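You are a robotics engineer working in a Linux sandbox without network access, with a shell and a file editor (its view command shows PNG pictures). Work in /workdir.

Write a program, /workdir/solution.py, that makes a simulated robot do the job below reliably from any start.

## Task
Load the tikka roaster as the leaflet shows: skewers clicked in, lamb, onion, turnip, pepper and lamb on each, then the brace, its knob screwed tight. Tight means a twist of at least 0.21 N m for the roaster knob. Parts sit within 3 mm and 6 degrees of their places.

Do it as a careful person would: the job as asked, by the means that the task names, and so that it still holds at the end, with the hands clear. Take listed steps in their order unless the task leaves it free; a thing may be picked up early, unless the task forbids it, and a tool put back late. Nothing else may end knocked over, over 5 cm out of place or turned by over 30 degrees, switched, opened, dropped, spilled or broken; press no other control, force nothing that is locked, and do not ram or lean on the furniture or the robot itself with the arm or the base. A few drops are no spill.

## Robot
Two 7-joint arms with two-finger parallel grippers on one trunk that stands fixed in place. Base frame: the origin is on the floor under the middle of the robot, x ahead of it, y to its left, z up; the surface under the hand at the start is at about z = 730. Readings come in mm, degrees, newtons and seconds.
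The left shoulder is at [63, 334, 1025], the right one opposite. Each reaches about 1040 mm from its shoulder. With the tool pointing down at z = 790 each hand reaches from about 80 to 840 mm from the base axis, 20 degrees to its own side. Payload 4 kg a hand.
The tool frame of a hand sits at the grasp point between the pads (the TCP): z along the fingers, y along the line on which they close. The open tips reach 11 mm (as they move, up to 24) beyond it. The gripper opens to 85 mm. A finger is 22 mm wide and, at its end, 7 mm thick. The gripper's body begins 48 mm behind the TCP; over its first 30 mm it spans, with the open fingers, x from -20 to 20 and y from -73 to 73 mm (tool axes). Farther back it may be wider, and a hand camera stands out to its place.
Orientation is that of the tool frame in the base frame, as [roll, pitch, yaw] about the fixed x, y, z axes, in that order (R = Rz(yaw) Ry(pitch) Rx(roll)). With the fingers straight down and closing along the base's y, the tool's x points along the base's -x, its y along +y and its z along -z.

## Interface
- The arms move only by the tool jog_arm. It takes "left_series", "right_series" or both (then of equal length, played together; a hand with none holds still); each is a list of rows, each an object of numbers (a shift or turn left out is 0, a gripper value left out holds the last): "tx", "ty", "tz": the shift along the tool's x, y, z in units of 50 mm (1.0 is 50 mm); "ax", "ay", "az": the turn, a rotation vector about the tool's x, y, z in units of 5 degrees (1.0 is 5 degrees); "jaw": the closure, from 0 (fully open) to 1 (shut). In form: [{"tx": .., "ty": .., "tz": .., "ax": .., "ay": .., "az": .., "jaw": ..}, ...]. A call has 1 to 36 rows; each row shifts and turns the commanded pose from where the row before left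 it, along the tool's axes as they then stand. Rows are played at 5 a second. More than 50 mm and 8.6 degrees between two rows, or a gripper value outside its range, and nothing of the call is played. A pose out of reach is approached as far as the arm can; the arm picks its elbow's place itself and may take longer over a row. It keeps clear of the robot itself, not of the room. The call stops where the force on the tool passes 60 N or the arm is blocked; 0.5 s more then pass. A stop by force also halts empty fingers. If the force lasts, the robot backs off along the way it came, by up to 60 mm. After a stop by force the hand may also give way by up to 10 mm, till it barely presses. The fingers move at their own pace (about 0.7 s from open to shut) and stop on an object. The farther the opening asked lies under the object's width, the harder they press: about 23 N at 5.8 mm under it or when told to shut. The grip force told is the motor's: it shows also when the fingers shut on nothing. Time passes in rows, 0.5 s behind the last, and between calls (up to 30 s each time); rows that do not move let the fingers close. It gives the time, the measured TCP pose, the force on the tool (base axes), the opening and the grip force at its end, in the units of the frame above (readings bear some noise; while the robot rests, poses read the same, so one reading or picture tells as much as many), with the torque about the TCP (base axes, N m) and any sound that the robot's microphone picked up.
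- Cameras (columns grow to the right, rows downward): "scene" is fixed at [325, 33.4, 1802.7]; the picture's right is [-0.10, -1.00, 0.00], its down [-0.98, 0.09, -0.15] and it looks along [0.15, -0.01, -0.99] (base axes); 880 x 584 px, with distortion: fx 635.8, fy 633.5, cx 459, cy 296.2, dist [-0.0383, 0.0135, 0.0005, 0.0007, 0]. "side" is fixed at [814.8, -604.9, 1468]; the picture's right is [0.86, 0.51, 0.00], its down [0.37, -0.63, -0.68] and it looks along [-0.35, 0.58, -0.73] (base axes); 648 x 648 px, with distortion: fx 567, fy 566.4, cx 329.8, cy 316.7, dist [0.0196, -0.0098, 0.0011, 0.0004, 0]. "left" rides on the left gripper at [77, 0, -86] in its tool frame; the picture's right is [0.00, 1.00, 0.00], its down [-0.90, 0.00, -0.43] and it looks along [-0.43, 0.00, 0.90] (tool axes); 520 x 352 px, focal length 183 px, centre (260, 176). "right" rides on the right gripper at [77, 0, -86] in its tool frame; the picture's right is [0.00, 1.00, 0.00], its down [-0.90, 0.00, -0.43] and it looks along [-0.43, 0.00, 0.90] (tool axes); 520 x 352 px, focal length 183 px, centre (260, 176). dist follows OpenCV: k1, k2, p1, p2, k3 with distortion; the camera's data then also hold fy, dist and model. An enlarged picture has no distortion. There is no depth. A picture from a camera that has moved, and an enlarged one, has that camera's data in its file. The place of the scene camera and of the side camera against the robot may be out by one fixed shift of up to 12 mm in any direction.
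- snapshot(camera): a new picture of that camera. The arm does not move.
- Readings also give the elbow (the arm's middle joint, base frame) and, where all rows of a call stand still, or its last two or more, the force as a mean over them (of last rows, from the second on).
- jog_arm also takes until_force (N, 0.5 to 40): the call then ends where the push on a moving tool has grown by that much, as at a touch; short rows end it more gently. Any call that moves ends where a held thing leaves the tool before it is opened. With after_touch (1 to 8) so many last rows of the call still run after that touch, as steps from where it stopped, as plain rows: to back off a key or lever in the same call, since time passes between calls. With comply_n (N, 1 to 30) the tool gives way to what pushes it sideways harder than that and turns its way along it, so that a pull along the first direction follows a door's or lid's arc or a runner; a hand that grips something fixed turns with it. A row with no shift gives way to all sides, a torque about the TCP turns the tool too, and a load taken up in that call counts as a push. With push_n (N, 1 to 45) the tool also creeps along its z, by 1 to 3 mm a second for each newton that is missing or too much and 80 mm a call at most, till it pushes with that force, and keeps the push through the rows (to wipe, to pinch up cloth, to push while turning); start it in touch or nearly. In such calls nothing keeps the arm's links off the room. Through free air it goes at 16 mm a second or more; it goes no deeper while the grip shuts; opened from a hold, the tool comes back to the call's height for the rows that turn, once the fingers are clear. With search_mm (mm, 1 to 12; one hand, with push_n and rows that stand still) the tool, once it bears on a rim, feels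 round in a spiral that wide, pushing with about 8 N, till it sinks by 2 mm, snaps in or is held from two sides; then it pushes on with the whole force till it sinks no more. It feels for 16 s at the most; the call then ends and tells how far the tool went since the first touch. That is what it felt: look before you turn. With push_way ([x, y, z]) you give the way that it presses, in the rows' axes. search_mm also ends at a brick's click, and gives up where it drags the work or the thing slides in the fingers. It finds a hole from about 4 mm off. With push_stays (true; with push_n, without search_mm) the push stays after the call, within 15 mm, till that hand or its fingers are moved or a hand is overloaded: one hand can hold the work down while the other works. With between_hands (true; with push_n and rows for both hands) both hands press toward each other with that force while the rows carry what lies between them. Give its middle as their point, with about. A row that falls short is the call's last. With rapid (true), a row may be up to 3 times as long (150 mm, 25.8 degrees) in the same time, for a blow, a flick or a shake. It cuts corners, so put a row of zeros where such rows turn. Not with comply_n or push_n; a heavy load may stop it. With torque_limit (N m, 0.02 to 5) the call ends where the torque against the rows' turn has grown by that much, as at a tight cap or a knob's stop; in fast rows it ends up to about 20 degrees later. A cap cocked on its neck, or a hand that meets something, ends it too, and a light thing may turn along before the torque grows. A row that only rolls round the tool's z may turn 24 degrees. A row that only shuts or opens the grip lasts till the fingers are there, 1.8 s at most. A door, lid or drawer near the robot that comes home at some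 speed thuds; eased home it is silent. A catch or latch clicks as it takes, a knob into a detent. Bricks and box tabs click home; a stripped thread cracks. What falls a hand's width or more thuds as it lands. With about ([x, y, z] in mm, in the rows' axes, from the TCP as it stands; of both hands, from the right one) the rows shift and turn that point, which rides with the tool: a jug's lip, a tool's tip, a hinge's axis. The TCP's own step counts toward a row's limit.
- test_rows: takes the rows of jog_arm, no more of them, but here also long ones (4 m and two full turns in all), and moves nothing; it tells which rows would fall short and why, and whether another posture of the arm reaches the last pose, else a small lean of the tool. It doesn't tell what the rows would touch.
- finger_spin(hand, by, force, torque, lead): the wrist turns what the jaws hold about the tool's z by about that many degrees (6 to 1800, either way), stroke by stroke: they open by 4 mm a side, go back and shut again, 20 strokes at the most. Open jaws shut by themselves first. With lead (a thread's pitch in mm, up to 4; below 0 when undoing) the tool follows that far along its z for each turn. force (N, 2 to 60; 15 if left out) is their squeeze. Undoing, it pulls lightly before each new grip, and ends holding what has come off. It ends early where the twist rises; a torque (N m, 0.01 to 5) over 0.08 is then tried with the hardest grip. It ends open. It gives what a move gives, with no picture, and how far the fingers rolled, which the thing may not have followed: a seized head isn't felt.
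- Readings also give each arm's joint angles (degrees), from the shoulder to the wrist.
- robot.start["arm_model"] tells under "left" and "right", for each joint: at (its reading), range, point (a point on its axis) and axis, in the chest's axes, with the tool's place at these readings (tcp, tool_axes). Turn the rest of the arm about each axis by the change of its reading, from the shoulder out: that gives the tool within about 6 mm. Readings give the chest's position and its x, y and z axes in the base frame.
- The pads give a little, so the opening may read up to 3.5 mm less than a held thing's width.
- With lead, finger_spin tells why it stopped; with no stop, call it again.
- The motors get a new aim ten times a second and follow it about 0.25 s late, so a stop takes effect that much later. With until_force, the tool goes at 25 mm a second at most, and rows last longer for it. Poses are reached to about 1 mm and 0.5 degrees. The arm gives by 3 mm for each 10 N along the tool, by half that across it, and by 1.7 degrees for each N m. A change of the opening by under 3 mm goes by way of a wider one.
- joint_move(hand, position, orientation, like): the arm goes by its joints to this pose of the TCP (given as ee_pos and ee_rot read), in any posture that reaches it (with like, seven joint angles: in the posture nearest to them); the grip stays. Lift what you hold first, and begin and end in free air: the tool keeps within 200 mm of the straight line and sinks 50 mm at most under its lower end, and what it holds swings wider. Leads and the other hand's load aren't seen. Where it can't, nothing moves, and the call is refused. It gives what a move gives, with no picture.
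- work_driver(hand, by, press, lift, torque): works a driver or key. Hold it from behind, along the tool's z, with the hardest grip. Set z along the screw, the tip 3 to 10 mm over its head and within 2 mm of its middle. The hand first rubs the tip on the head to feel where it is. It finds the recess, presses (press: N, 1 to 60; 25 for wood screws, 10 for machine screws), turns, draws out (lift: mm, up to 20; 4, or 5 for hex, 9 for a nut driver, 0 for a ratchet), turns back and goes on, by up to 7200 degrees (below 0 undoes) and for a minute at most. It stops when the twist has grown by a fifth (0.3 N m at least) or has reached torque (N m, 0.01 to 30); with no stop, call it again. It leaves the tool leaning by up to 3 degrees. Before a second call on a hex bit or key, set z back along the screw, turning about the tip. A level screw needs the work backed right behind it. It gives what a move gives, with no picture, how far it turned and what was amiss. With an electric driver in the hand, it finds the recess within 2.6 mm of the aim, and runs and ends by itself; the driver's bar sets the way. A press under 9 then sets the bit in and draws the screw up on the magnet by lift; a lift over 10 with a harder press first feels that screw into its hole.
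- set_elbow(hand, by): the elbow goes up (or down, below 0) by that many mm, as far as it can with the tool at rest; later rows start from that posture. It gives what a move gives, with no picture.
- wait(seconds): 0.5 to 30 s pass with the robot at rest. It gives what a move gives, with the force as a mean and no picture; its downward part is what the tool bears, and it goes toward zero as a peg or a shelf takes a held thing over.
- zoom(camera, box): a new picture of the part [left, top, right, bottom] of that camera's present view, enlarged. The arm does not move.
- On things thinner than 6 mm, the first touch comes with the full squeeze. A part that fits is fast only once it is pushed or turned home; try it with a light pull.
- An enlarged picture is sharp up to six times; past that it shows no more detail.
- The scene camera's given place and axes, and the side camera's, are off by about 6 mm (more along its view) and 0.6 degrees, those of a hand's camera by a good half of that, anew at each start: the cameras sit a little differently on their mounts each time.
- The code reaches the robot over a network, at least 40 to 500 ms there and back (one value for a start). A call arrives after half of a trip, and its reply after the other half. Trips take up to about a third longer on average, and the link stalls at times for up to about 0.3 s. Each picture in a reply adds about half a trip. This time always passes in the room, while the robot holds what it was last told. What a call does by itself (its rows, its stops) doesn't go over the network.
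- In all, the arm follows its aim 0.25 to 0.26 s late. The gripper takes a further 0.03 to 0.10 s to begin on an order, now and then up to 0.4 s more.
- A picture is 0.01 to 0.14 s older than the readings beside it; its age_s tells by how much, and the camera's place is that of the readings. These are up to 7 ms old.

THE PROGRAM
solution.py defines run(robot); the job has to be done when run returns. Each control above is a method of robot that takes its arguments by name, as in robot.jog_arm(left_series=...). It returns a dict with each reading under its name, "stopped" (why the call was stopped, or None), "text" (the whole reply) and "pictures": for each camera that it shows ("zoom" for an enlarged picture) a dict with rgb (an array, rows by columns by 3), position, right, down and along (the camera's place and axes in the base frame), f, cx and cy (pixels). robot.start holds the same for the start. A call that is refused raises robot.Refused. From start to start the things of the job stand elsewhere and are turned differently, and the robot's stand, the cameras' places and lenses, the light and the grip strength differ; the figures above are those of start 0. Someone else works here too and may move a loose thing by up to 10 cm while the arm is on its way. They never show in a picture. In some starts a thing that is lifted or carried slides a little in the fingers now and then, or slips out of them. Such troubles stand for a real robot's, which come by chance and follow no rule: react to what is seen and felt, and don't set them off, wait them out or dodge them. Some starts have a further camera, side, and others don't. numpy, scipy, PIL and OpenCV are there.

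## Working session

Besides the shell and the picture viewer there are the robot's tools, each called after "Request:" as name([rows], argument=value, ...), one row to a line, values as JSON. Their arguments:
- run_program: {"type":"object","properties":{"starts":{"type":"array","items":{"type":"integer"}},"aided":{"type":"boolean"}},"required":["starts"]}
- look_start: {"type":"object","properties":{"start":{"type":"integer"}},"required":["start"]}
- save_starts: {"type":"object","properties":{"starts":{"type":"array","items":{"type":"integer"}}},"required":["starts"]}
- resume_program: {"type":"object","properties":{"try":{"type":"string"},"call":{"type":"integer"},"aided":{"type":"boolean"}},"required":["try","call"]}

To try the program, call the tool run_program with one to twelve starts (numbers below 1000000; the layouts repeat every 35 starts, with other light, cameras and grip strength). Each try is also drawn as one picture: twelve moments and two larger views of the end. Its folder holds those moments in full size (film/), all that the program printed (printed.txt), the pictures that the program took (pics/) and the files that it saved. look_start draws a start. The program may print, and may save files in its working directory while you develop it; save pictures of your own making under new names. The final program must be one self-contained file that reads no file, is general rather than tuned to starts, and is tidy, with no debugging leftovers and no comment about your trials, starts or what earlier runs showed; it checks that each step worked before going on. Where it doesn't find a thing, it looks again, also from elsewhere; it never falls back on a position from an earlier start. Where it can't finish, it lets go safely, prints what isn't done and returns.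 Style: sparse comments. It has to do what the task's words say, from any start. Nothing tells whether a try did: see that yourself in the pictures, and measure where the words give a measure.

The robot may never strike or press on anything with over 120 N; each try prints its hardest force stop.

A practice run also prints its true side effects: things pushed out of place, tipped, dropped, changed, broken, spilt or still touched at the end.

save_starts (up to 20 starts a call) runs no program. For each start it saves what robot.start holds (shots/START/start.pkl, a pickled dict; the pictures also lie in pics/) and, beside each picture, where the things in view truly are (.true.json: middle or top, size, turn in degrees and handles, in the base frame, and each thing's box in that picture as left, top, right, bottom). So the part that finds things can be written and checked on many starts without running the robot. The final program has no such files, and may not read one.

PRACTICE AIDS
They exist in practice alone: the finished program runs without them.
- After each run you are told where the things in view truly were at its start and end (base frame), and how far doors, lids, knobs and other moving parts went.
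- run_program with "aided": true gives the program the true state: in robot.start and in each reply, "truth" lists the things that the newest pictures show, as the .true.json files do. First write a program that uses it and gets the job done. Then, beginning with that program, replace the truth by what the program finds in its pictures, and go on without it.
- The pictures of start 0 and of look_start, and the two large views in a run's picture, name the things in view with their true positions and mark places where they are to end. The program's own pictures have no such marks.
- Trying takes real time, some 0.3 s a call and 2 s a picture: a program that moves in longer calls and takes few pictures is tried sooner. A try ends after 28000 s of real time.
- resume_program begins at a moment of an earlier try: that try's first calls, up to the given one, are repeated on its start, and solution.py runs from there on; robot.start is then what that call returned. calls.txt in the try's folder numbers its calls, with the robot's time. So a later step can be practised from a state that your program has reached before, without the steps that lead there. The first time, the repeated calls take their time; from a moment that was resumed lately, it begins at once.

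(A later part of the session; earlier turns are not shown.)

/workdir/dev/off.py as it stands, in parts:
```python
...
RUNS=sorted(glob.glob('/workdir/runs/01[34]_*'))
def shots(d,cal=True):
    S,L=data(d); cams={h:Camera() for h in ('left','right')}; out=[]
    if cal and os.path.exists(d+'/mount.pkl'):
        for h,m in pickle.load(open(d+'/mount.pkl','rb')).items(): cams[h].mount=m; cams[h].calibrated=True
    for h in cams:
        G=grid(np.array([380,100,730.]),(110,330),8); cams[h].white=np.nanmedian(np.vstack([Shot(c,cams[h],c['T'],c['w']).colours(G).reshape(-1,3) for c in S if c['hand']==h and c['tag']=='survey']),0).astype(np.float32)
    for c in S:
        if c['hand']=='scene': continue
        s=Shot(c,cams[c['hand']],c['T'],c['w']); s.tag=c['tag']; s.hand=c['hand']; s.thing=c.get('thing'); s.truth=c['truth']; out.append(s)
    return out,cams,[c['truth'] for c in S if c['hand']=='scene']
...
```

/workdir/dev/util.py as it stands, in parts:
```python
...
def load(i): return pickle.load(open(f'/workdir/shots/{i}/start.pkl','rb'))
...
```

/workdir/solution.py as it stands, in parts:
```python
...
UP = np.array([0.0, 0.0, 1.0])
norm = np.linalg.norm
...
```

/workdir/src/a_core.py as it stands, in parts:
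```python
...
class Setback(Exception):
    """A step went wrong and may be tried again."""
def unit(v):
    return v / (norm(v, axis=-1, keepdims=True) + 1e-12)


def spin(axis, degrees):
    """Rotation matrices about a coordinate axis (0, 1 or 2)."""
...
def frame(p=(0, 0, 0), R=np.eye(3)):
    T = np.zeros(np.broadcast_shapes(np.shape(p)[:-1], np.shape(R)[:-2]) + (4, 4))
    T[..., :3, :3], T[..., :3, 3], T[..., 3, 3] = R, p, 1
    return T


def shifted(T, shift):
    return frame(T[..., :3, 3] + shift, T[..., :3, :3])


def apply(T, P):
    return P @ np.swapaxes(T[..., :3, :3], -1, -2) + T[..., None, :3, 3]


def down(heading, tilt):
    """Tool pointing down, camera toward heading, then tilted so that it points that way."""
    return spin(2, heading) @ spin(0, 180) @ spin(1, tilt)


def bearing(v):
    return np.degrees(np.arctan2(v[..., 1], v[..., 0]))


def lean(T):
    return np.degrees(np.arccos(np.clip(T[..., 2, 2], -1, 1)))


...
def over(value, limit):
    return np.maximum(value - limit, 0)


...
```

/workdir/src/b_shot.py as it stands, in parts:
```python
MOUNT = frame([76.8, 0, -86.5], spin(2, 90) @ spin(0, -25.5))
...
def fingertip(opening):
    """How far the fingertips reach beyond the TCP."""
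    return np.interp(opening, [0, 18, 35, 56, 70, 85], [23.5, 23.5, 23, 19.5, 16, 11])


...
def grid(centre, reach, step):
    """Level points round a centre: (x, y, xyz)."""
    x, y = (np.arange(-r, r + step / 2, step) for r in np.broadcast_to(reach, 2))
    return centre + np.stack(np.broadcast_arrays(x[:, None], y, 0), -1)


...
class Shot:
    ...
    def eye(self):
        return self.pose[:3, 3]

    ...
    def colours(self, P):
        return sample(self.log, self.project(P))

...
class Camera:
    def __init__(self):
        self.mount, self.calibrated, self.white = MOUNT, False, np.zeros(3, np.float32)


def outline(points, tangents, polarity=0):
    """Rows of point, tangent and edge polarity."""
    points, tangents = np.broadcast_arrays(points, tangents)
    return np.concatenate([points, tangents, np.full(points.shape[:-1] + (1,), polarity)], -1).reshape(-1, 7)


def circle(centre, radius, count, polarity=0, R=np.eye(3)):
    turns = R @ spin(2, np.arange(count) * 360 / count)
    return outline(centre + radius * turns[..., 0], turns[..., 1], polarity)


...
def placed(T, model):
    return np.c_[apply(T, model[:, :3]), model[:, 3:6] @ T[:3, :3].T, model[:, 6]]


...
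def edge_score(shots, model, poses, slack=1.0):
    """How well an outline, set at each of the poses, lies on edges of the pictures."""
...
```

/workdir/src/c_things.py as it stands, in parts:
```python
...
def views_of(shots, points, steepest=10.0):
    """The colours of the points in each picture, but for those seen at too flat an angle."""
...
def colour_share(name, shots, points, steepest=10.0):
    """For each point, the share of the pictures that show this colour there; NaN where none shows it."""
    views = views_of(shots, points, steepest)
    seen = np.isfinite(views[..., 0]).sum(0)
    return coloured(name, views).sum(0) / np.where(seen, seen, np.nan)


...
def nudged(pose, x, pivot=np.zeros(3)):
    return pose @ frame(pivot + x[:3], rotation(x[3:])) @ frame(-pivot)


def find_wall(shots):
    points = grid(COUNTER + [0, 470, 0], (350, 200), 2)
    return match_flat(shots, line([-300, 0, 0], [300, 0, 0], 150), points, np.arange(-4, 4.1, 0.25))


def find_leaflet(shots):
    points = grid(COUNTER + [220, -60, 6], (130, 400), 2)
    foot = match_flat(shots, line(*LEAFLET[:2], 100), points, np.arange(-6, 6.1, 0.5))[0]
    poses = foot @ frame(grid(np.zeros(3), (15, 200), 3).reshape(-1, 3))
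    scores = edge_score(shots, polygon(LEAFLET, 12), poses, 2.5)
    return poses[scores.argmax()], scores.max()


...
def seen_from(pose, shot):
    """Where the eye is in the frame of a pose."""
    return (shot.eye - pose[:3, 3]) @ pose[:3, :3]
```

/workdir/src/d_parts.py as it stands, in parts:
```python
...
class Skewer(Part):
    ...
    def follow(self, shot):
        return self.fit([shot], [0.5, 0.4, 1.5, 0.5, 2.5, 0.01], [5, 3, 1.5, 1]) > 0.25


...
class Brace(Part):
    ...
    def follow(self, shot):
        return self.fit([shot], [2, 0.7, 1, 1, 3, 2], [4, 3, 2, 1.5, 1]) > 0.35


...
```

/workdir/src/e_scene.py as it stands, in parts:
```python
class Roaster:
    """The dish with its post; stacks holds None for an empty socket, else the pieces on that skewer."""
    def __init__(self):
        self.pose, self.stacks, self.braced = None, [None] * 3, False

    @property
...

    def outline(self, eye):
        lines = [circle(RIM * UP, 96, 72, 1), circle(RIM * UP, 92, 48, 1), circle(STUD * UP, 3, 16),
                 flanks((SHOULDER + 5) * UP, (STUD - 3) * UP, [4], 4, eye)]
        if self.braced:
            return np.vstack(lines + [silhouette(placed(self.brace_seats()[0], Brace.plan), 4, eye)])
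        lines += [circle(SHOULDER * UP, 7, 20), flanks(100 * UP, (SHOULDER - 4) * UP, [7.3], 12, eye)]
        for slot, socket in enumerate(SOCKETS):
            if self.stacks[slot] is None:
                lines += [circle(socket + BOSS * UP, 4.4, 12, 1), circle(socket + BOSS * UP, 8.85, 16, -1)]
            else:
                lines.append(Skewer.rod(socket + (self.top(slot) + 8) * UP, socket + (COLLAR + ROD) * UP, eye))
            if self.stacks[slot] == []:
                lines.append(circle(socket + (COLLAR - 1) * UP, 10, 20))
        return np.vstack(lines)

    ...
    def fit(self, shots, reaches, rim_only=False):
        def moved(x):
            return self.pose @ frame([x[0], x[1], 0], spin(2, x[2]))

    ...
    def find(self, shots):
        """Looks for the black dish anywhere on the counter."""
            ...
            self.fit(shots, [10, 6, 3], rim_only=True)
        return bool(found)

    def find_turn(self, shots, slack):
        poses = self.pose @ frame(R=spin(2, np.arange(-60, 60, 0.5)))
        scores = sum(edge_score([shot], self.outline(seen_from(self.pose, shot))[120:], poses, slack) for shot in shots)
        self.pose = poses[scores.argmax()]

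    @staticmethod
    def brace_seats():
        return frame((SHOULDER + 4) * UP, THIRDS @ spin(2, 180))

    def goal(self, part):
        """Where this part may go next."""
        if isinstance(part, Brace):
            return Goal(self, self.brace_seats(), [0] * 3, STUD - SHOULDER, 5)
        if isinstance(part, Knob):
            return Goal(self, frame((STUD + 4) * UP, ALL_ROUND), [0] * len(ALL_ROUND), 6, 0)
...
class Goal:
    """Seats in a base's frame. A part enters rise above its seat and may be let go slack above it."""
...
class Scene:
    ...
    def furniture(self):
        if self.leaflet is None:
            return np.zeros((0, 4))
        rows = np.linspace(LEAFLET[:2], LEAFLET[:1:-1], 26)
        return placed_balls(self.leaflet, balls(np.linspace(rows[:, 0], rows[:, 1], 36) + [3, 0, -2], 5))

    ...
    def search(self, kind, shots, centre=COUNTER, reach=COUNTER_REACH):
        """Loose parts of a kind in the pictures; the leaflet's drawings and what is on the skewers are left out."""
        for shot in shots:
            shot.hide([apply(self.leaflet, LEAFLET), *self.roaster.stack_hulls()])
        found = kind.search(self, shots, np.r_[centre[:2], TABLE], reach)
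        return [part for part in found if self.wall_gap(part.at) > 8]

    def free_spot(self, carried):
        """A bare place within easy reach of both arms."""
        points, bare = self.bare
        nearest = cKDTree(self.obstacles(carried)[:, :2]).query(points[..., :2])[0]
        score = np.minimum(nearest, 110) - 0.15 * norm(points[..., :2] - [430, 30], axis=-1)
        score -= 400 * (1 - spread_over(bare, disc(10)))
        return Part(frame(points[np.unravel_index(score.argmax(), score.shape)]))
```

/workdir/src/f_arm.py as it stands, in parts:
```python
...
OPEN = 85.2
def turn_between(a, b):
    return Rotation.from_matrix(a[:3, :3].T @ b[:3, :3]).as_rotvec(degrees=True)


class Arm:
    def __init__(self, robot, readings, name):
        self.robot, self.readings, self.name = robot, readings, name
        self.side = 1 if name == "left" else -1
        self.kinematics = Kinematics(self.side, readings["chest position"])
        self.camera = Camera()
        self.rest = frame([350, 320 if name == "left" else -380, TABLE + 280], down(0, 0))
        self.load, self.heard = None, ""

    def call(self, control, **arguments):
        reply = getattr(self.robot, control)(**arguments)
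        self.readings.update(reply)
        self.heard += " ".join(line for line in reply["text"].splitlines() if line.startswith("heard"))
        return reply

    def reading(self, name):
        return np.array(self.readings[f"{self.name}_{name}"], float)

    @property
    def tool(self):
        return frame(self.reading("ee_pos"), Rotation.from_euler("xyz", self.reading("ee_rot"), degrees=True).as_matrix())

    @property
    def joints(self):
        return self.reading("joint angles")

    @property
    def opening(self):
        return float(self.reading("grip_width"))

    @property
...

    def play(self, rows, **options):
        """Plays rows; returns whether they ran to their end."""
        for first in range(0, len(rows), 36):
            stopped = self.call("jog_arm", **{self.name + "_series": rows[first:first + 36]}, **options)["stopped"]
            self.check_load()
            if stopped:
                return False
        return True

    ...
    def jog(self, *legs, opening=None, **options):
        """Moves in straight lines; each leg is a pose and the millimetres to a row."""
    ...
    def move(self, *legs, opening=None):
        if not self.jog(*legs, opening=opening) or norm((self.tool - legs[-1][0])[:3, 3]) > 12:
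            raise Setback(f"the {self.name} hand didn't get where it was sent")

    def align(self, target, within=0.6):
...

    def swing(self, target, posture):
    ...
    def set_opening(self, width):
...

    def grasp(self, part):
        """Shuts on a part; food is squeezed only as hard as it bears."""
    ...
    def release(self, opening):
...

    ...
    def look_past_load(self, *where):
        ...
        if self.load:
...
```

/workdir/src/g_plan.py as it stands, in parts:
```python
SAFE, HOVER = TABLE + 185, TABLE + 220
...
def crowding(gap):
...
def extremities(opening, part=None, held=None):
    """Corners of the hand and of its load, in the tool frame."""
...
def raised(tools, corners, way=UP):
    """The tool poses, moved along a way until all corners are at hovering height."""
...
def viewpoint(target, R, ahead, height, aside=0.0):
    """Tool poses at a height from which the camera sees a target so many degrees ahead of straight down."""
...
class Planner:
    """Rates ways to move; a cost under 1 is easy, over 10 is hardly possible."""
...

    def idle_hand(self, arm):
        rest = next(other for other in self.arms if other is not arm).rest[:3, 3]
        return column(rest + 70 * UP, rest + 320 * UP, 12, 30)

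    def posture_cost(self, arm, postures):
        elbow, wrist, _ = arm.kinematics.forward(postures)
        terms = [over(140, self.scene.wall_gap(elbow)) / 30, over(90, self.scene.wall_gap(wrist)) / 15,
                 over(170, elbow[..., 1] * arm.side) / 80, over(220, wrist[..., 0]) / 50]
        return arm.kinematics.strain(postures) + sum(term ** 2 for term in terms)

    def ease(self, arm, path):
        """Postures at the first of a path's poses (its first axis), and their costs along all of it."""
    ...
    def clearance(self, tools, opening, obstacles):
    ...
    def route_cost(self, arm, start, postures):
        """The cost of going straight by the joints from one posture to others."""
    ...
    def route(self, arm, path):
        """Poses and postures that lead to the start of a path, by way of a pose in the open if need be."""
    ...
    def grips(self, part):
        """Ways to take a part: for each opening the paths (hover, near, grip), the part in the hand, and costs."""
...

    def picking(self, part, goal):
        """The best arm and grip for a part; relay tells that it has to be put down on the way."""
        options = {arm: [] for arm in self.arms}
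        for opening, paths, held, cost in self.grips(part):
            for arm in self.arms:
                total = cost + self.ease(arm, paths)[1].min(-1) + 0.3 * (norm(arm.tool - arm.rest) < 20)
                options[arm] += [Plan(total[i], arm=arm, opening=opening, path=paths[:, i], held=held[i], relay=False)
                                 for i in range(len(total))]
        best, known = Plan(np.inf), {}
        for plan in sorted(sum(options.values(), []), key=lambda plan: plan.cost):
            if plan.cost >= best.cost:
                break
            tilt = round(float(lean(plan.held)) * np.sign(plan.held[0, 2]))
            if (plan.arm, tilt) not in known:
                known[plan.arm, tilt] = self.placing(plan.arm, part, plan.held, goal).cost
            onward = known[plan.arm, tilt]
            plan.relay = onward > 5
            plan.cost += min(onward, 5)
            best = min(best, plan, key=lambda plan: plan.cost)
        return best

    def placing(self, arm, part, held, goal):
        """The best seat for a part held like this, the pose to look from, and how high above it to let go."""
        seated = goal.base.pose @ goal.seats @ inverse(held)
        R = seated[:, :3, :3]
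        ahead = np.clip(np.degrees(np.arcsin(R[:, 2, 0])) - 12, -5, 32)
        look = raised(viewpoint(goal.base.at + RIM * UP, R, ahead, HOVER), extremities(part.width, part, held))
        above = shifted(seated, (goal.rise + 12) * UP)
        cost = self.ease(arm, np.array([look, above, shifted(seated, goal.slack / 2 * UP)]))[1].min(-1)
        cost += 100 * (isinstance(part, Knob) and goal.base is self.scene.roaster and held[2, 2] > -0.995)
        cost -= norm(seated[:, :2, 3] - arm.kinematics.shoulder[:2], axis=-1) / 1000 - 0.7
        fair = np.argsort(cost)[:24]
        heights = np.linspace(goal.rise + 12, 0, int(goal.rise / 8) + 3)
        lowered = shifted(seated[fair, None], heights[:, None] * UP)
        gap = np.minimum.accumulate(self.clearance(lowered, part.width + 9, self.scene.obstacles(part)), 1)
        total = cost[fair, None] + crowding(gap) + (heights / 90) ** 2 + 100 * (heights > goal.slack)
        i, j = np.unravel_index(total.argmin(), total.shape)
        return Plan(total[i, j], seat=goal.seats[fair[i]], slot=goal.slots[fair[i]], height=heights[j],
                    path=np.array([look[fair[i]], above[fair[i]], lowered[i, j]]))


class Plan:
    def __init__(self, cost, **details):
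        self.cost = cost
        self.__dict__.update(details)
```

```bash
cd /workdir; python - <<'E'
s=open('src/e_scene.py').read()
s=s.replace('''        self.pose, self.stacks, self.braced = None, [None] * 3, False
''','''        self.pose, self.stacks = None, [None] * 3
        self.braced = self.tight = False
''')
s=s.replace('''    def outline(self, eye):
        lines = [circle(RIM''','''    def lacking(self):
        """The kinds of the parts still to be fitted, in their order."""
        kinds = [Skewer] * self.stacks.count(None)
        kinds += [kind for layer, kind in enumerate(LAYERS) for stack in self.stacks if len(stack or []) <= layer]
        return kinds + [Brace] * (not self.braced) + [Knob] * (not self.tight)

    def shows(self, shot, part, slot):
        """Whether the picture shows this part in its place."""
        seat = self.goal(part).seats[list(self.goal(part).slots).index(slot)]
        if isinstance(part, Piece):
            ring = np.vstack([circle(part.height / 2 * UP, radius, 24)[:, :3] for radius in (8, 10, 12)])
            return np.nanmean(colour_share(part.kind, [shot], apply(self.pose @ seat, ring))) > 0.4
        there = type(part)(self.pose @ seat)
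        return there.fit([shot], [1, 1, 1, 0.5, 0.5, 0.5], [2, 1.5]) > 0.4

    def add(self, part, slot):
        if isinstance(part, Skewer):
            self.stacks[slot] = []
        elif isinstance(part, Piece):
            self.stacks[slot].append(part)
        self.braced |= isinstance(part, Brace)

    def outline(self, eye):
        lines = [circle(RIM''')
open('src/e_scene.py','w').write(s)
s=open('src/f_arm.py').read()
s=s.replace('self.load, self.heard = None, ""','self.load, self.way_out, self.heard = None, [], ""')
open('src/f_arm.py','w').write(s)
s=open('src/g_plan.py').read()
s=s.replace('''    def picking(self, part, goal):
        """The best arm and grip for a part; relay tells that it has to be put down on the way."""
        options = {arm: [] for arm in self.arms}
        for opening, paths, held, cost in self.grips(part):
            for arm in self.arms:
                total = cost + self.ease(arm, paths)[1].min(-1) + 0.3 * (norm(arm.tool - arm.rest) < 20)
                options[arm] += [Plan(total[i], arm=arm, opening=opening, path=paths[:, i], held=held[i], relay=False)
                                 for i in range(len(total))]
        best, known = Plan(np.inf), {}
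        for plan in sorted(sum(options.values(), []), key=lambda plan: plan.cost):
''','''    def picking(self, part, goal, keen=0.2):
        """The best arm and grip for a part; relay tells that it has to be put down on the way.
        keen is what it costs to turn a hand, or to call on one that rests."""
        options = []
        for opening, paths, held, cost in self.grips(part):
            for arm in self.arms:
                turn = norm(paths[0, :, :3, :3] - arm.tool[:3, :3], axis=(1, 2))
                total = cost + self.ease(arm, paths)[1].min(-1) + keen * (2 if arm.resting else np.minimum(2 * turn, 1))
                options += [Plan(total[i], arm=arm, opening=opening, path=paths[:, i], held=held[i])
                            for i in range(len(total))]
        best, known = Plan(np.inf), {}
        for plan in sorted(options, key=lambda plan: plan.cost):
''')
s+='''
'''
s=s.replace('''class Plan:
''','''    def best_view(self, arm, poses, cost=0.0):
        cost = cost + self.ease(arm, poses[None])[1].min(-1)
        return poses[(cost + crowding(self.clearance(poses, arm.opening, self.scene.furniture()) - 15)).argmin()]


class Plan:
''').replace("lowered[i, j]]))\n\n\n    def best_view","lowered[i, j]]))\n\n    def best_view")
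a=s.index("    def idle_hand"); b=s.index("    def posture_cost")
s=s[:a]+s[b:]
open('src/g_plan.py','w').write(s.rstrip()+'\n')
s=open('src/f_arm.py').read()
s=s.replace('''    def play(self, rows''','''    @property
    def resting(self):
        return norm(self.tool - self.rest) < 15

    def play(self, rows''')
open('src/f_arm.py','w').write(s)
E
cat > src/h_job.py <<'E'


TILES = [[0, 0, 312, 211], [208, 0, 520, 211]]
SURVEY_SHIFTS = [(0, 0), (50, -80), (-40, 30), (70, 40)]
TIGHT = 0.3


class Unfinished(Exception):
    """The job can't be carried on."""


class Job:
    def __init__(self, robot):
        readings = dict(robot.start)
        self.arms = [Arm(robot, readings, name) for name in ("right", "left")]
        self.scene = Scene()
        self.roaster = self.scene.roaster
        self.planner = Planner(self.scene, self.arms)
        self.surveys, self.entering = 0, None

    # Moving

    def withdraw(self, arm):
        """Brings a hand up to hovering height, by the way it went down."""
        legs = [(pose, step) for pose, step in zip(arm.way_out, (12, 40)) if pose[2, 3] > arm.tool[2, 3] + 3]
        arm.way_out = []
        if legs:
            arm.move(*legs)
        free = raised(arm.tool, extremities(arm.opening, arm.load, arm.load and arm.load.held))
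        if free[2, 3] > arm.tool[2, 3] + 20:
            arm.move((free, 25))

    def go(self, arm, path):
        self.withdraw(arm)
        steps = self.planner.route(arm, path)
        if len(steps) == 1 and np.abs(steps[0][1] - arm.joints).max() < 24:
            if norm(arm.tool - path[0]) > 0.5:
                arm.move((path[0], 45))
            return
        for pose, posture in steps:
            arm.swing(pose, posture)

    def park(self, arm):
        if not arm.resting:
            self.go(arm, arm.rest[None])

    def travel(self, arm, path):
        for other in self.arms:
            if other is not arm and (self.surveys or other.name == "right"):
                self.park(other)
        self.go(arm, path)

    # Looking

    def photograph(self):
        """Wide and enlarged pictures of the whole counter, from other places each time."""
        shift = SURVEY_SHIFTS[self.surveys % len(SURVEY_SHIFTS)]
        wide, tiles = [], []
        for arm, y in zip(self.arms, (-130, 270)):
            shots = []
            for x, tilt in ((370, 0), (570, 25)):
                self.travel(arm, frame([x + shift[0], y + shift[1], TABLE + 280], down(0, tilt))[None])
                if arm.opening < 80:
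                    arm.set_opening(OPEN)
                shots += [arm.look(box=box) for box in (None, *TILES)]
            if not self.surveys:
                arm.camera.balance(shots, grid(np.array([380, 100, TABLE]), (110, 330), 8))
            wide += shots[::3]
            tiles += [shot for shot in shots if shot not in wide]
        self.surveys += 1
        return wide, tiles

    def take_stock(self, wide, tiles):
        self.scene.parts = [part for kind in dict.fromkeys(self.roaster.lacking())
                            for part in self.scene.search(kind, tiles)]
        points = grid(np.array([430, 60, TABLE]), (130, 300), 4)
        self.scene.bare = points, colour_share("bare", wide, points)

    def get_to_know(self):
        for _ in SURVEY_SHIFTS:
            wide, tiles = self.photograph()
            (wall, wall_seen), (leaflet, leaflet_seen) = find_wall(wide[2:]), find_leaflet(wide)
            if wall_seen > 0.4 and leaflet_seen > 0.4 and self.roaster.find(wide):
                break
        else:
            raise Unfinished("the roaster and its leaflet weren't found")
        self.scene.wall, self.scene.leaflet = wall, leaflet
        for arm in self.arms[::-1]:
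            self.calibrate(arm)
        self.scene.wall, self.scene.leaflet = find_wall(wide[2:])[0], find_leaflet(wide)[0]
        self.take_stock(wide, tiles)

    def calibrate(self, arm):
        """Finds how the hand's camera sits on its mount, from several views of the empty roaster."""
        for _ in range(4):
            shots = []
            for turn, tilt, aside in ((-60, 5, 90), (0, 45, -70), (0, 22, 0), (60, 5, -90)):
                share, more = (a.ravel() for a in np.meshgrid([1, 0.7, 0.4], [0, 10, 20, 30]))
                R = down(bearing(self.roaster.at - arm.kinematics.shoulder) + share * turn, tilt + more)
                poses = viewpoint(self.roaster.at + RIM * UP, R, tilt + more - 14, HOVER + 15, aside)
                self.travel(arm, self.planner.best_view(arm, poses, 1 - share + more / 30)[None])
                shots.append(arm.look(self.roaster.at + 30 * UP, 125))
            if self.roaster.calibrate(arm.camera, shots):
                return
            if not self.roaster.find([arm.look()]):
                self.roaster.find(self.photograph()[0])
        raise Unfinished(f"the {arm.name} camera couldn't be set by the roaster")

    def see_roaster(self, arm):
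        """Brings the roaster's place up to date; returns the picture, or None if it has been moved."""
        before = self.roaster.pose
        shot = arm.look_past_load(self.roaster.at + 30 * UP, 125)
        if self.roaster.fit([shot], [4, 2.5, 1.5, 1]) > 0.35 and norm((self.roaster.pose - before)[:3, 3]) < 5:
            return shot
        self.roaster.pose = before
        self.find_roaster(arm.look_past_load())
        return None

    def find_roaster(self, shot):
        if self.roaster.find([shot]):
            self.roaster.find_turn([shot], 2)
            self.roaster.fit([shot], [4, 2.5, 1.5])

    def see_load(self, arm):
        part = arm.load
        seen = part.follow(arm.look(part.at, part.radius))
        if seen:
            part.held = inverse(arm.tool) @ part.pose
        part.pose = arm.tool @ part.held
        return seen

    def look_again(self, arm, part):
        """Searches the neighbourhood for a part that isn't where it was."""
        self.scene.parts.remove(part)
        shots = [arm.look(), arm.look(part.at, 170)]
        if isinstance(part, Skewer):
            self.scene.parts = [other for other in self.scene.parts if not isinstance(other, Skewer)]
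        for found in self.scene.search(type(part), shots, part.at, 170):
            if found.doubt < 0.7 and all(norm((found.at - other.at)[:2]) > 22 for other in self.scene.parts):
                found.missed, found.doubt = part.missed, part.doubt + 0.3
                self.scene.parts += [found] * (found.doubt < 1.5)

    def choose(self, kind):
        """The next part of a kind; an awkward one goes first, while there is a choice of places for it."""
        for again in range(len(SURVEY_SHIFTS)):
            known = [part for part in self.scene.parts if type(part) is kind and part.doubt < (1.5 if again else 0.8)]
            known = sorted(known, key=lambda part: part.doubt)[:self.roaster.lacking().count(kind)]
            if known:
                return max(known, key=lambda part: lean(part.pose) / 60 - part.doubt - len(part.missed))
            wide, tiles = self.photograph()
            self.see_dish(wide)
            self.take_stock(wide, tiles)
        raise Unfinished(f"no {kind.kind} was found")

    def see_dish(self, shots):
        """Checks by its rim that the roaster still stands where it stood."""
        before = self.roaster.pose
        rim = placed(before, self.roaster.outline(UP)[:72])
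        shots = [shot for shot in shots if np.isfinite(views_of([shot], rim[:, :3], 1.4)).mean() > 0.5]
        if shots and edge_score(shots, rim, np.eye(4), 3) < 0.35:
            self.find_roaster(shots[0])

    # Taking

    def examine(self, plan, part):
        """Two close views of a part, the second from above the grip."""
        arm, hover = plan.arm, plan.path[0]
        aside = self.planner.best_view(arm, shifted(hover, np.outer([-80, 80], unit(hover[:3, 1] * [1, 1, 0]))))
        self.travel(arm, np.array([aside, *plan.path]))
        if arm.opening < 60:
            arm.set_opening(70)
        shots = [arm.look(part.at, max(part.radius, 75))]
        arm.move((hover, 40))
        self.see_dish([arm.look()])
        return shots + [arm.look(part.at, max(part.radius, 75))]

    def locate(self, arm, part, shots):
        before = part.pose
        if not part.locate(shots):
            part.pose = before
            self.withdraw(arm)
            self.look_again(arm, part)
            raise Setback(f"the {part.kind} isn't where it was seen")

    def pick(self, part):
        goal = self.roaster.goal(part)
        plan = self.planner.picking(part, goal)
        shots = self.examine(plan, part)
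        self.locate(plan.arm, part, shots)
        plan = self.planner.picking(part, goal, 0.5)
        for _ in range(2):
            if plan.cost > 16:
                part.missed.append(plan.path[2])
                raise Setback(f"there is no safe grip on the {part.kind}")
            arm = plan.arm
            self.travel(arm, plan.path)
            arm.way_out = [plan.path[1], plan.path[0]]
            arm.move((plan.path[1], 35), opening=plan.opening)
            shots.append(arm.look(part.at, part.radius))
            self.locate(arm, part, shots)
            plan = self.planner.picking(part, goal, 3)
            if plan.arm is arm and norm(turn_between(arm.tool, plan.path[1])) < 18:
                return self.take(arm, part, plan)
        raise Setback(f"the way the {part.kind} lies is unclear")

    def take(self, arm, part, plan):
        _, near, grip = plan.path
        out = unit((near - grip)[:3, 3])
        if norm((arm.tool - near)[:3, 3]) > 2 or abs(arm.opening - plan.opening) > 3:
            arm.move((near, 10), opening=plan.opening)
        on_floor = isinstance(part, Brace)
        if not arm.jog((shifted(grip, 8 * out), 5), (shifted(grip, -4 * on_floor * out), 2), until_force=3.5):
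            if (arm.tool - grip)[:3, 3] @ out > 3:
                part.missed.append(grip)
                raise Setback(f"a finger met something beside the {part.kind}")
            arm.move((shifted(arm.tool, (fingertip(part.width) - fingertip(plan.opening) + 0.4) * out), 2))
        part.pose = grip @ plan.held
        if on_floor and part.at[2] > BOARD + 8:
            self.scene.puck = part.pose
        try:
            arm.grasp(part)
        except Setback:
            part.missed.append(grip)
            arm.set_opening(plan.opening)
            raise
        self.withdraw(arm)
        return plan

    # Fitting

    def put_down(self, arm):
        part = arm.load
        spot = self.scene.free_spot(part)
        goal = Goal(spot, frame(-part.box[0, 2] * UP, ALL_ROUND), [0] * len(ALL_ROUND), 10, 0)
        plan = self.planner.placing(arm, part, part.held, goal)
        _, above, low = plan.path
        over_it = raised(above, extremities(arm.opening, part, part.held))
        self.travel(arm, np.array([over_it, above, low]))
        arm.way_out = [shifted(above, 30 * UP), over_it]
        arm.move((shifted(above, 15 * UP), 30))
        arm.jog((shifted(low, 8 * UP), 5), (shifted(low, -4 * UP), 1.5), until_force=3)
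        arm.move((shifted(arm.tool, UP), 2))
        arm.release(part.width + 12)
        part.missed = []
        self.withdraw(arm)

    def enter(self, arm, part, goal, seated, height):
        """Lowers a part onto its seat; returns whether it got far enough to be let go."""
        def at(height):
            return shifted(seated, height * UP)

        arm.heard = ""
        if isinstance(part, Piece):
            arm.jog((at(goal.rise + 3), 5), (at(goal.rise - 9), 2), (at(height), 5), until_force=3)
            return arm.tool[2, 3] - seated[2, 3] < goal.rise - 12
        arm.jog((at(goal.rise + 3), 4), (at(-4), 1.2), until_force=12 if isinstance(part, Skewer) else 4)
        home = arm.tool[2, 3] - seated[2, 3] < max(goal.slack, 3.5)
        if isinstance(part, Skewer):
            return "snap" in arm.heard or home and not arm.jog((shifted(arm.tool, 5 * UP), 0.7), until_force=3)
        return home

    def place(self, arm):
        part = arm.load
        goal = self.roaster.goal(part)
        for _ in range(6):
            plan = self.planner.placing(arm, part, part.held, goal)
            if plan.cost > 14:
                break
            self.travel(arm, plan.path)
            look = arm.tool
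            self.see_load(arm)
            if self.see_roaster(arm) is None:
                continue
            above = shifted(self.roaster.pose @ plan.seat @ inverse(part.held), (goal.rise + 12) * UP)
            over_it = shifted(above, over(look[2, 3], above[2, 3]) * UP)
            arm.way_out = [above, over_it]
            arm.move((over_it, 40), (above, 25))
            self.see_load(arm)
            if self.see_roaster(arm) is None:
                continue
            seated = self.roaster.pose @ plan.seat @ inverse(part.held)
            arm.way_out[0] = shifted(seated, (goal.rise + 12) * UP)
            arm.align(arm.way_out[0])
            self.entering = arm, part, plan.slot, look
            if self.enter(arm, part, goal, seated, plan.height):
                if isinstance(part, Knob):
                    return self.tighten(arm)
                arm.release(max(part.width + 9, 20))
                if not self.confirm():
                    raise Setback(f"the {part.kind} doesn't show in its place")
                return
            print(f"The {part.kind} didn't go in; looking again.")
            self.withdraw(arm)
            self.entering = None
        raise Setback(f"the {part.kind} couldn't be fitted from this grip")

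    def confirm(self):
        """Looks whether the part last brought to the roaster sits there."""
        (arm, part, slot, look), self.entering = self.entering, None
        self.scene.parts.remove(part)
        self.withdraw(arm)
        arm.move((look, 40), opening=70)
        for _ in range(2):
            shot = self.see_roaster(arm)
            if shot and self.roaster.shows(shot, part, slot):
                self.roaster.add(part, slot)
                return True
        return False

    def tighten(self, arm):
        knob, arm.load, self.entering = arm.load, None, None
        for _ in range(8):
            reply = arm.call("finger_spin", hand=arm.name, by=1800, force=15, torque=TIGHT, lead=1.25)
            if reply["stopped"]:
                break
        self.roaster.tight = "torque" in (reply["stopped"] or "")
        arm.release(50)
        self.scene.parts.remove(knob)
        if not self.roaster.tight:
            raise Unfinished("the knob didn't come tight")

    def recover(self):
        for arm in self.arms:
            if arm.load and arm.holding:
                self.entering = None
                self.withdraw(arm)
                self.put_down(arm)
            elif arm.load:
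                lost = arm.load
                arm.release(max(arm.opening, lost.width + 9))
                if self.entering:
                    self.confirm()
                else:
                    self.withdraw(arm)
                    self.look_again(arm, lost)
            self.withdraw(arm)

    def carry_out(self):
        self.get_to_know()
        setbacks = 0
        while self.roaster.lacking():
            left = len(self.roaster.lacking())
            try:
                self.recover()
                plan = self.pick(self.choose(self.roaster.lacking()[0]))
                if plan.relay:
                    self.put_down(plan.arm)
                else:
                    self.place(plan.arm)
            except Setback as setback:
                print(f"Trying again: {setback}.")
            setbacks = 0 if len(self.roaster.lacking()) < left else setbacks + 1
            if setbacks > 10:
                raise Unfinished(f"the next {self.roaster.lacking()[0].kind} couldn't be fitted")

    def stand_back(self):
        for step in (self.recover, self.recover, *(lambda arm=arm: self.park(arm) for arm in self.arms)):
            try:
                step()
            except Setback as setback:
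                print(f"While standing back: {setback}.")


def run(robot):
    job = Job(robot)
    try:
        job.carry_out()
    except (Unfinished, Setback) as reason:
        print(f"Stopped: {reason}.")
    job.stand_back()
    lacking = [kind.kind for kind in job.roaster.lacking()]
    print("Not done: " + ", ".join(lacking) if lacking else "The roaster is loaded and its knob is tight.")
E
python - <<'E'
s=open('/workdir/src/b_shot.py').read()
s=s.replace('''np.zeros(3, np.float32)
''','''np.zeros(3, np.float32)

    def balance(self, shots, bare_points):
        """Takes the usual colour at these points for white."""
        self.white = np.nanmedian([shot.colours(bare_points) for shot in shots[::3]], (0, 1, 2)).astype(np.float32)
        for shot in shots:
            shot.log -= self.white
''')
open('/workdir/src/b_shot.py','w').write(s)
s=open('/workdir/src/e_scene.py').read()
s=s.replace('''    @staticmethod
    def brace_seats''','''    def calibrate(self, camera, shots):
        """Fits the roaster's pose and the camera's mount together; returns whether they fit well."""
        def model(x, shot, count=None):
            camera.mount = nudged(MOUNT, x[4:])
            self.pose = pose @ frame(x[:3], spin(2, x[3]))
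            return placed(self.pose, self.outline(seen_from(self.pose, shot))[:count])

        pose = self.pose
        x = fit_outline(shots, lambda x, shot: model(x, shot, 72), np.zeros(10), [10, 10, 1, 0.1, 4, 4, 4, 0.4, 0.4, 0.4],
                        [12, 6, 3])[0]
        model(x, shots[0])
        self.find_turn(shots, 2)
        pose, x[:4] = self.pose, 0
        pose[2, 3] = TABLE
        x, quality = fit_outline(shots, model, x, [5, 5, 0.3, 3, 5, 5, 5, 1, 1, 1], [6, 4, 3, 2, 1, 0.8])
        model(x, shots[0])
        self.pose[2, 3] = TABLE
        camera.calibrated = quality > 0.5
        if not camera.calibrated:
            camera.mount = MOUNT
        return camera.calibrated

    @staticmethod
    def brace_seats''')
open('/workdir/src/e_scene.py','w').write(s)
E
cat > dev/t8.py <<'E'
from off import *
_f=fit_outline
def fit_outline(*a):
    global Q; x,Q=_f(*a); return x,Q
for d in RUNS[int(sys.argv[1])::2]:
    S,cams,tr=shots(d,False); W=[s for s in S if s.tag=='survey']; M=pickle.load(open(d+'/mount.pkl','rb'))
    r=Roaster(); r.find(W); o=[]
    for h in cams:
        C=[s for s in S if s.hand==h and s.tag=='cal']; t=[t for t in C[-1].truth if 'base' in t['name']][0]; t0=time.time()
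        ok=r.calibrate(cams[h],C); e=inverse(M[h])@cams[h].mount
        o.append('%s %.2f %s %.1f %s %s %.0fs'%(h[0],Q,(r.at[:2]-t['centre'][:2]).round(1),(bearing(r.pose[:3,0])-t['yaw']-270+60)%120-60,e[:3,3].round(1),Rotation.from_matrix(e[:3,:3]).as_rotvec(degrees=True).round(1),time.time()-t0))
    print(d[-3:],*o)
E
cd dev; export OMP_NUM_THREADS=1 OPENBLAS_NUM_THREADS=1; python t8.py 0 > /tmp/o0 2>&1 & python t8.py 1 >/tmp/o1 2>&1; wait; cat /tmp/o0 /tmp/o1
```

```text
Traceback (most recent call last):
  File "/workdir/dev/t8.py", line 11, in <module>
    o.append('%s %.2f %s %.1f %s %s %.0fs'%(h[0],Q,(r.at[:2]-t['centre'][:2]).round(1),(bearing(r.pose[:3,0])-t['yaw']-270+60)%120-60,e[:3,3].round(1),Rotation.from_matrix(e[:3,:3]).as_rotvec(degrees=True).round(1),time.time()-t0))
                                                 ^
NameError: name 'Q' is not defined
Traceback (most recent call last):
  File "/workdir/dev/t8.py", line 11, in <module>
    o.append('%s %.2f %s %.1f %s %s %.0fs'%(h[0],Q,(r.at[:2]-t['centre'][:2]).round(1),(bearing(r.pose[:3,0])-t['yaw']-270+60)%120-60,e[:3,3].round(1),Rotation.from_matrix(e[:3,:3]).as_rotvec(degrees=True).round(1),time.time()-t0))
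                                                 ^
NameError: name 'Q' is not defined
```

```bash
cd /workdir/dev; sed -i 's/^_f=fit_outline/import off\n_f=fit_outline/; s/^for d in RUNS/off.fit_outline=fit_outline\nfor d in RUNS/' t8.py; export OMP_NUM_THREADS=1 OPENBLAS_NUM_THREADS=1; python t8.py 0 > /tmp/o0 2>&1 & python t8.py 1 >/tmp/o1 2>&1; wait; cat /tmp/o0 /tmp/o1 | tr -s ' '
```

```text
t35 l 0.79 [-0.3 0.2] 0.1 [-0.4 0.4 -0.5] [ 0. 0.1 -0.1] 1s r 0.75 [-0. 0.2] -0.3 [-0.1 0. -0.4] [-0. -0. 0.2] 0s
t44 l 0.74 [ 0.3 -0.5] -0.0 [-0.2 0.7 -0.5] [ 0.1 0.1 -0.1] 1s r 0.65 [ 0.8 -0.6] -0.2 [ 0.3 1.8 -0.1] [ 0.3 -0. -0.1] 1s
109 l 0.87 [0.3 0.5] 0.2 [-0. -0.1 -0.1] [-0. -0. 0.] 1s r 0.73 [0.4 0.6] 0.5 [ 0.5 0.2 -0.2] [ 0. -0. -0.2] 1s
t36 l 0.81 [-0.3 0.3] -0.9 [-0.2 0.1 -0.1] [ 0. -0.1 0.4] 1s r 0.76 [-0. -0.] -0.2 [ 0.8 0.3 -0.5] [ 0. -0.1 -0.4] 1s
t49 l 0.68 [ 0.3 -0.2] 0.1 [-0. 0.5 -0.5] [ 0. 0.1 -0.2] 1s r 0.60 [0.2 0.1] -0.1 [ 0.7 -0.4 -1. ] [-0.1 -0.1 0. ] 1s
t67 l 0.79 [-0.6 0.4] -1.3 [ 0.4 0.6 -0.9] [ 0. -0.4 0.8] 0s r 0.85 [-0.3 0.5] -0.4 [ 0.2 0.2 -0.9] [ 0. -0. 0.] 0s
t72 l 0.67 [ 0.2 -0.1] 0.1 [ 0.1 1.1 -0.8] [ 0.1 0. -0.1] 1s r 0.77 [ 0.1 -0.3] 0.2 [ 0.6 -0.1 -0.1] [-0. -0.1 -0.3] 1s
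t82 l 0.81 [-0.2 -0.1] 0.1 [-0.3 0.3 -0.4] [ 0. 0.1 -0.2] 1s r 0.77 [-0.3 -0.3] -0.2 [ 0.4 0.3 -0.1] [ 0. -0.1 -0.1] 1s
t40 l 0.80 [0.2 0.2] 0.1 [-0.1 0.1 -0.2] [-0. 0. -0.1] 1s r 0.80 [0.2 0.2] -0.2 [ 0.1 0.1 -0.4] [ 0. -0. 0.1] 1s
t57 l 0.73 [0.1 0.2] 0.1 [ 0.1 0.5 -0.6] [ 0.1 0. -0.1] 1s r 0.69 [-0.2 0.1] 0.2 [ 1. 1. -0.8] [ 0.2 -0.1 -0.3] 1s
125 l 0.84 [-0.1 -0. ] -0.1 [-0.1 0.2 -0.4] [ 0. 0. -0.] 1s r 0.76 [ 0.4 -0.2] -0.5 [-0.3 0.1 -0.9] [0. 0. 0.3] 1s
t46 l 0.71 [ 0.2 -0.4] -0.1 [-0.2 1. -0.4] [0.1 0. 0. ] 1s r 0.70 [ 0.1 -0.1] -0.6 [-0.1 0.2 -1.2] [ 0.1 -0. 0.3] 1s
t66 l 0.80 [0.3 0.4] 0.3 [-0. 0.5 -0.4] [ 0.1 0. -0. ] 0s r 0.74 [0.5 0.4] 0.5 [ 0.9 0.3 -0.7] [ 0. -0.1 -0.3] 0s
t69 l 0.83 [0. 0.2] 0.2 [-0. 0.1 -0.2] [ 0. 0.1 -0.2] 1s r 0.77 [0. 0.3] -0.1 [ 0.2 0.2 -0.2] [ 0. -0. 0.1] 1s
t76 l 0.06 [-78.6 -48. ] -17.7 [1.7 2. 3.3] [ 0.2 -0. -0.4] 1s r 0.07 [-77.8 -43.8] 28.5 [-3.4 0.8 4.5] [-0.1 0. 0. ] 1s
t85 l 0.71 [0.3 0.2] 0.1 [-0.2 0.5 -0.6] [ 0.1 0.1 -0.1] 1s r 0.74 [0. 0.5] 0.4 [ 0.9 0.4 -0.5] [ 0.1 -0.1 -0.4] 1s
```

```bash
cd /workdir; mv src/x_collect.py dev/x_collect.py; cat > src/x_dev.py <<'E'

import pickle, time, traceback, copy, sys, warnings
np.set_printoptions(suppress=True,precision=1,linewidth=200)
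warnings.simplefilter('ignore')
EV=[]; SH=[]; LOGF=open('log.txt','w'); ST={'t':0,'n':0,'truth':None,'pics':0}
def L(*a): print('%6.1f %4d'%(ST['t'],ST['n']),*a,file=LOGF,flush=True)
_print=print
def print(*a,**k):
    if 'file' not in k: L('>>>',*a)
    _print(*a,**k)
def wrap(cls,name):
    def deco(f):
        orig=getattr(cls,name); setattr(cls,name,lambda *a,**k:f(orig,*a,**k))
    return deco
def ptxt(T): return '%s h%.0f t%.0f'%(T[:3,3],bearing(T[:3,0]),np.degrees(np.arctan2(T[2,0],-T[2,2])))
def tru(part):
    T=[t for t in ST['truth'] or [] if part.kind in t['name']]
    if not T: return ''
    t=min(T,key=lambda t:norm(t['centre']-part.at)); return 'err %s tilt %s'%(part.at-t['centre'],t['tilt'])
CALLS=[]
@wrap(Arm,'call')
def _(f,s,c,**k):
    try: r=f(s,c,**k)
    except s.robot.Refused as e: L('REFUSED',c,e); raise
    ST['t']=r.get('t',ST['t']); ST['n']+=1; ST['truth']=r.get('truth') if r.get('pictures') else ST['truth']
    CALLS.append((ST['n'],s.name,c,{a:b for a,b in k.items() if 'series' not in a},{a:b for a,b in r.items() if a.startswith(s.name) or a in('t','stopped')}))
    h=[l for l in r['text'].splitlines() if l.startswith('heard') or 'reach' in l or 'fingers rolled' in l]
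    if h or r.get('stopped'): L('  ',c,*h,'|',str(r.get('stopped')).replace('the force on the tool changed by as much as was asked','touch').split('; the commanded')[0],s.tool[:3,3],'F',s.reading('force'))
    return r
@wrap(Arm,'look')
def _(f,s,*a,**k):
    o=f(s,*a,**k); o.i=len(SH); SH.append(dict(n=ST['n'],hand=s.name,tool=o.tool,opening=s.opening,mount=s.camera.mount,cal=s.camera.calibrated,cam=s.camera,f=o.f,c=o.centre,truth=ST['truth'],hid=[])); return o
@wrap(Shot,'hide')
def _(f,s,b):
    if hasattr(s,'i'): SH[s.i]['hid']+=list(b)
    return f(s,b)
@wrap(Arm,'swing')
def _(f,s,T,q):
    t=ST['t']; q0=s.joints; f(s,T,q); L('  swing',s.name[0],ptxt(T),'dq %.0f off %.0f dt %.1f'%(abs(q-q0).max(),abs(q-s.joints).max(),ST['t']-t))
@wrap(Arm,'grasp')
def _(f,s,p):
    try: f(s,p)
    finally: L('  grasp',p.kind,'w %.1f F %.1f'%(s.opening,s.squeeze),'force',s.reading('force'))
_fo=fit_outline; Q=[]
def fit_outline(*a):
    x,q=_fo(*a); Q.append(round(float(q),2)); return x,q
def ev(name,obj,before,shots,res,**k): EV.append(dict(name=name,kind=type(obj).__name__,before=before,after=obj.pose,shots=[s.i for s in shots],res=res,**k))
for K in (Skewer,Brace,Knob,Piece):
    @wrap(K,'locate')
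    def _(f,s,shots):
        b=s.pose; Q.clear(); r=f(s,shots); ev('locate',s,b,shots,r); L('  locate',s.kind,r,s.at,'d',s.at-b[:3,3],'lean %.0f'%lean(s.pose),Q,tru(s),'pic',SH[shots[-1].i]['n']); return r
    @wrap(K,'follow')
    def _(f,s,shot):
        b=s.pose; Q.clear(); r=f(s,shot); ev('follow',s,b,[shot],r); L('  follow',s.kind,r,'d',(s.at-b[:3,3])@shot.tool[:3,:3],'turn',turn_between(b,s.pose),Q,tru(s),'pic',SH[shot.i]['n']); return r
@wrap(Piece,'measure')
def _(f,s,shots):
    r=f(s,shots); Q.append('m%.2f l%.0f'%(r,lean(s.pose))); return r
@wrap(Roaster,'fit')
def _(f,s,shots,*a,**k):
    b=s.pose; r=f(s,shots,*a,**k); ev('roaster',s,b,shots,r,stacks=[x and [p.kind for p in x] for x in s.stacks],braced=s.braced)
    L('  roaster q %.2f'%r,s.at[:2],'d',(s.at-b[:3,3])[:2],'%.1f'%turn_between(b,s.pose)[2],'pic',SH[shots[-1].i]['n']); return r
@wrap(Roaster,'calibrate')
def _(f,s,cam,shots):
    Q.clear(); r=f(s,cam,shots); e=inverse(MOUNT)@cam.mount; ev('cal',s,s.pose,shots,r); L('calibrate',r,Q,s.at,'%.1f'%bearing(s.pose[:3,0]),e[:3,3],turn_between(MOUNT,cam.mount)); return r
@wrap(Roaster,'shows')
def _(f,s,shot,part,slot):
    Q.clear(); r=f(s,shot,part,slot); ev('shows',s,s.pose,[shot],r,part=part.kind,slot=slot,stacks=[x and [p.kind for p in x] for x in s.stacks],braced=s.braced); L('  shows',part.kind,slot,r,Q); return r
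@wrap(Planner,'picking')
def _(f,s,part,goal,*a):
    t=time.time(); p=f(s,part,goal,*a); L('  picking',part.kind,'cost %.2f'%p.cost,*((p.arm.name[0],ptxt(p.path[2]),'open %.0f'%p.opening,'held',p.held[:3,3],'RELAY'*p.relay) if p.cost<1e9 else ()),'%.1fs'%(time.time()-t))
    if p.cost>4: EV.append(dict(name='hard',scene=copy.deepcopy(s.scene),part=s.scene.parts.index(part),readings={a:b for a,b in s.arms[0].readings.items() if a not in('pictures','truth')}))
    return p
@wrap(Planner,'route')
def _(f,s,arm,path):
    r=f(s,arm,path); q=arm.joints; c=[]
    for T,p in r: c.append(round(float(s.route_cost(arm,q,p[None])[0]),1)); q=p
    if len(r)>1 or max(c)>1: L('  route',c)
    return r
@wrap(Job,'enter')
def _(f,s,arm,part,goal,seated,h):
    e0=(arm.tool-seated)[:2,3]; r=f(s,arm,part,goal,seated,h); L('  enter',part.kind,r,arm.name[0],ptxt(seated),'slot',s.entering[2],'want %.0f got %.1f'%(h,arm.tool[2,3]-seated[2,3]),'side',e0,(arm.tool-seated)[:2,3],'F',arm.reading('force'),'sq %.0f'%arm.squeeze); return r
@wrap(Job,'choose')
def _(f,s,kind):
    p=f(s,kind); L('CHOOSE',p.kind,p.at,'doubt %.2f lean %.0f'%(p.doubt,lean(p.pose)),'left',len(s.roaster.lacking())); return p
@wrap(Job,'take')
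def _(f,s,arm,part,plan):
    ST['grip']=plan.path[2]; return f(s,arm,part,plan)
@wrap(Arm,'grasp')
def _(f,s,p): L('  at grip off',(s.tool-ST['grip'])[:3,3]); return f(s,p)
@wrap(Job,'take_stock')
def _(f,s,*a):
    f(s,*a); L('stock',*['%s%s%.1f'%(p.kind[:3],p.at[:2].round().astype(int),p.doubt) for p in s.scene.parts])
@wrap(Job,'put_down')
def _(f,s,arm): L('PUTDOWN',arm.load.kind); return f(s,arm)
@wrap(Job,'photograph')
def _(f,s): L('SURVEY'); return f(s)
_run=run
def run(robot):
    t=time.time()
    try: _run(robot)
    except Exception: L('CRASH',traceback.format_exc()); _print(traceback.format_exc()[-600:])
    L('END real %.0f'%(time.time()-t))
    for x in SH: x['white']=x.pop('cam').white
    for e in EV:
        if 'scene' in e:
            sc=e['scene']; d=dict(vars(sc)); d['parts']=[(type(p).__name__,dict(vars(p))) for p in sc.parts]; d['roaster']=dict(vars(sc.roaster),stacks=[x and [type(p).__name__ for p in x] for x in sc.roaster.stacks]); e['scene']=d
    pickle.dump((SH,EV,CALLS),open('dev.pkl','wb'))
    _print('\n'*3000)
E
cat > build.sh <<'E'
#!/bin/bash
# build.sh [dev [extra python]]
cd /workdir; cat src/[a-w]_*.py > solution.py
if [ "$1" = dev ]; then cat src/x_dev.py >> solution.py; echo "$2" >> solution.py; fi
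python -m py_compile solution.py && wc -l solution.py
E
chmod +x build.sh; ./build.sh dev "LAYERS[:]=[Lamb]"; python -m pyflakes solution.py 2>&1 | head
cat > dev/fake.py <<'E'
# kinematics-only smoke test of the planner
from off import *
from util import load
st=load(3); job=Job(type('R',(),dict(start=st))())
d='../runs/014_start36'; S,cams,tr=shots(d); W=[s for s in S if s.tag=='survey']; T=[s for s in S if s.tag=='tile']
sc=job.scene; sc.wall=find_wall(W[:2])[0]; sc.leaflet=find_leaflet(W)[0]; sc.roaster.find(W); job.take_stock(W,T)
for p in sc.parts:
    if not isinstance(p,Skewer): sc.roaster.stacks=[[],[],[]]
    t=time.time(); g=sc.roaster.goal(p); pl=job.planner.picking(p,g); t1=time.time(); q=job.planner.placing(pl.arm,p,pl.held,g); r=job.planner.route(pl.arm,pl.path)
    print(p.kind,p.at.round(),'%.2f'%pl.cost,pl.arm.name,pl.relay,pl.path[2,:3,3].round(),'tilt %.0f'%(180-lean(pl.path[2])),'place %.2f h %.0f'%(q.cost,q.height),len(r),'%.1f %.1f'%(t1-t,time.time()-t1))
print(sc.free_spot(None).at)
E
cd dev; python fake.py
```

```text
1752 solution.py
python3.13: No module named pyflakes
skewer [ 727. -166.  762.] 0.76 right False [ 726. -168.  881.] tilt 20 place 0.29 h 0 1 0.3 0.0
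skewer [ 722. -116.  762.] 0.99 right False [ 720. -118.  881.] tilt 20 place 0.29 h 0 1 0.3 0.0
skewer [717. -66. 762.] 1.02 right False [715. -68. 881.] tilt 20 place 0.29 h 0 1 0.3 0.0
lamb [658. 434. 747.] 2.23 left False [653. 429. 765.] tilt 40 place 1.19 h 16 1 0.5 0.1
lamb [406. 376. 743.] 1.62 left False [407. 375. 757.] tilt 30 place 0.68 h 0 1 1.0 0.1
lamb [542. 318. 752.] 1.45 left False [542. 317. 766.] tilt 30 place 0.68 h 0 1 0.8 0.1
lamb [400. 284. 743.] 1.30 right False [400. 281. 756.] tilt 40 place 0.39 h 16 1 1.4 0.1
lamb [376. 154. 743.] 1.04 left False [377. 155. 757.] tilt 30 place 0.68 h 0 1 1.5 0.1
lamb [602. 280. 752.] 1.12 left False [601. 281. 766.] tilt 30 place 0.68 h 0 1 1.2 0.1
onion [ 522. -254.  747.] 0.83 right False [ 521. -258.  766.] tilt 30 place 0.51 h 8 1 1.7 0.2
onion [ 848. -256.  738.] 1.35 right False [ 844. -262.  756.] tilt 40 place 0.35 h 16 1 0.8 0.2
onion [ 498. -152.  747.] 0.86 left False [ 500. -149.  766.] tilt 30 place 0.50 h 8 1 1.4 0.1
turnip [ 618. -292.  740.] 1.10 right False [ 618. -297.  756.] tilt 40 place 0.39 h 16 1 1.0 0.1
turnip [364.  88. 740.] 1.17 right False [369.  85. 756.] tilt 40 place 0.39 h 16 1 1.9 0.1
turnip [706. 188. 740.] 1.51 left False [704. 193. 756.] tilt 40 place 0.73 h 16 1 1.8 0.1
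turnip [ 634. -382.  744.] 2.54 right False [ 635. -379.  761.] tilt 14 place 0.34 h 16 1 0.4 0.2
pepper [ 414. -218.  738.] 0.73 right False [ 418. -219.  757.] tilt 30 place 0.44 h 8 1 1.3 0.1
pepper [498. -86. 746.] 0.81 right False [497. -90. 766.] tilt 30 place 0.44 h 8 1 1.4 0.1
pepper [412. -24. 738.] 0.75 right False [414. -28. 757.] tilt 30 place 0.44 h 8 1 1.4 0.2
brace [774. 316. 752.] 1.07 left False [746. 333. 758.] tilt 12 place 0.60 h 0 1 0.1 0.0
knob [698.  50. 740.] 7.85 left True [702.  64. 758.] tilt 40 place 100.55 h 0 1 0.6 0.0
knob [ 614. -328.  740.] 0.98 right False [ 614. -328.  756.] tilt 0 place 0.51 h 0 1 0.2 0.0
[ 336. -120.  730.]
```

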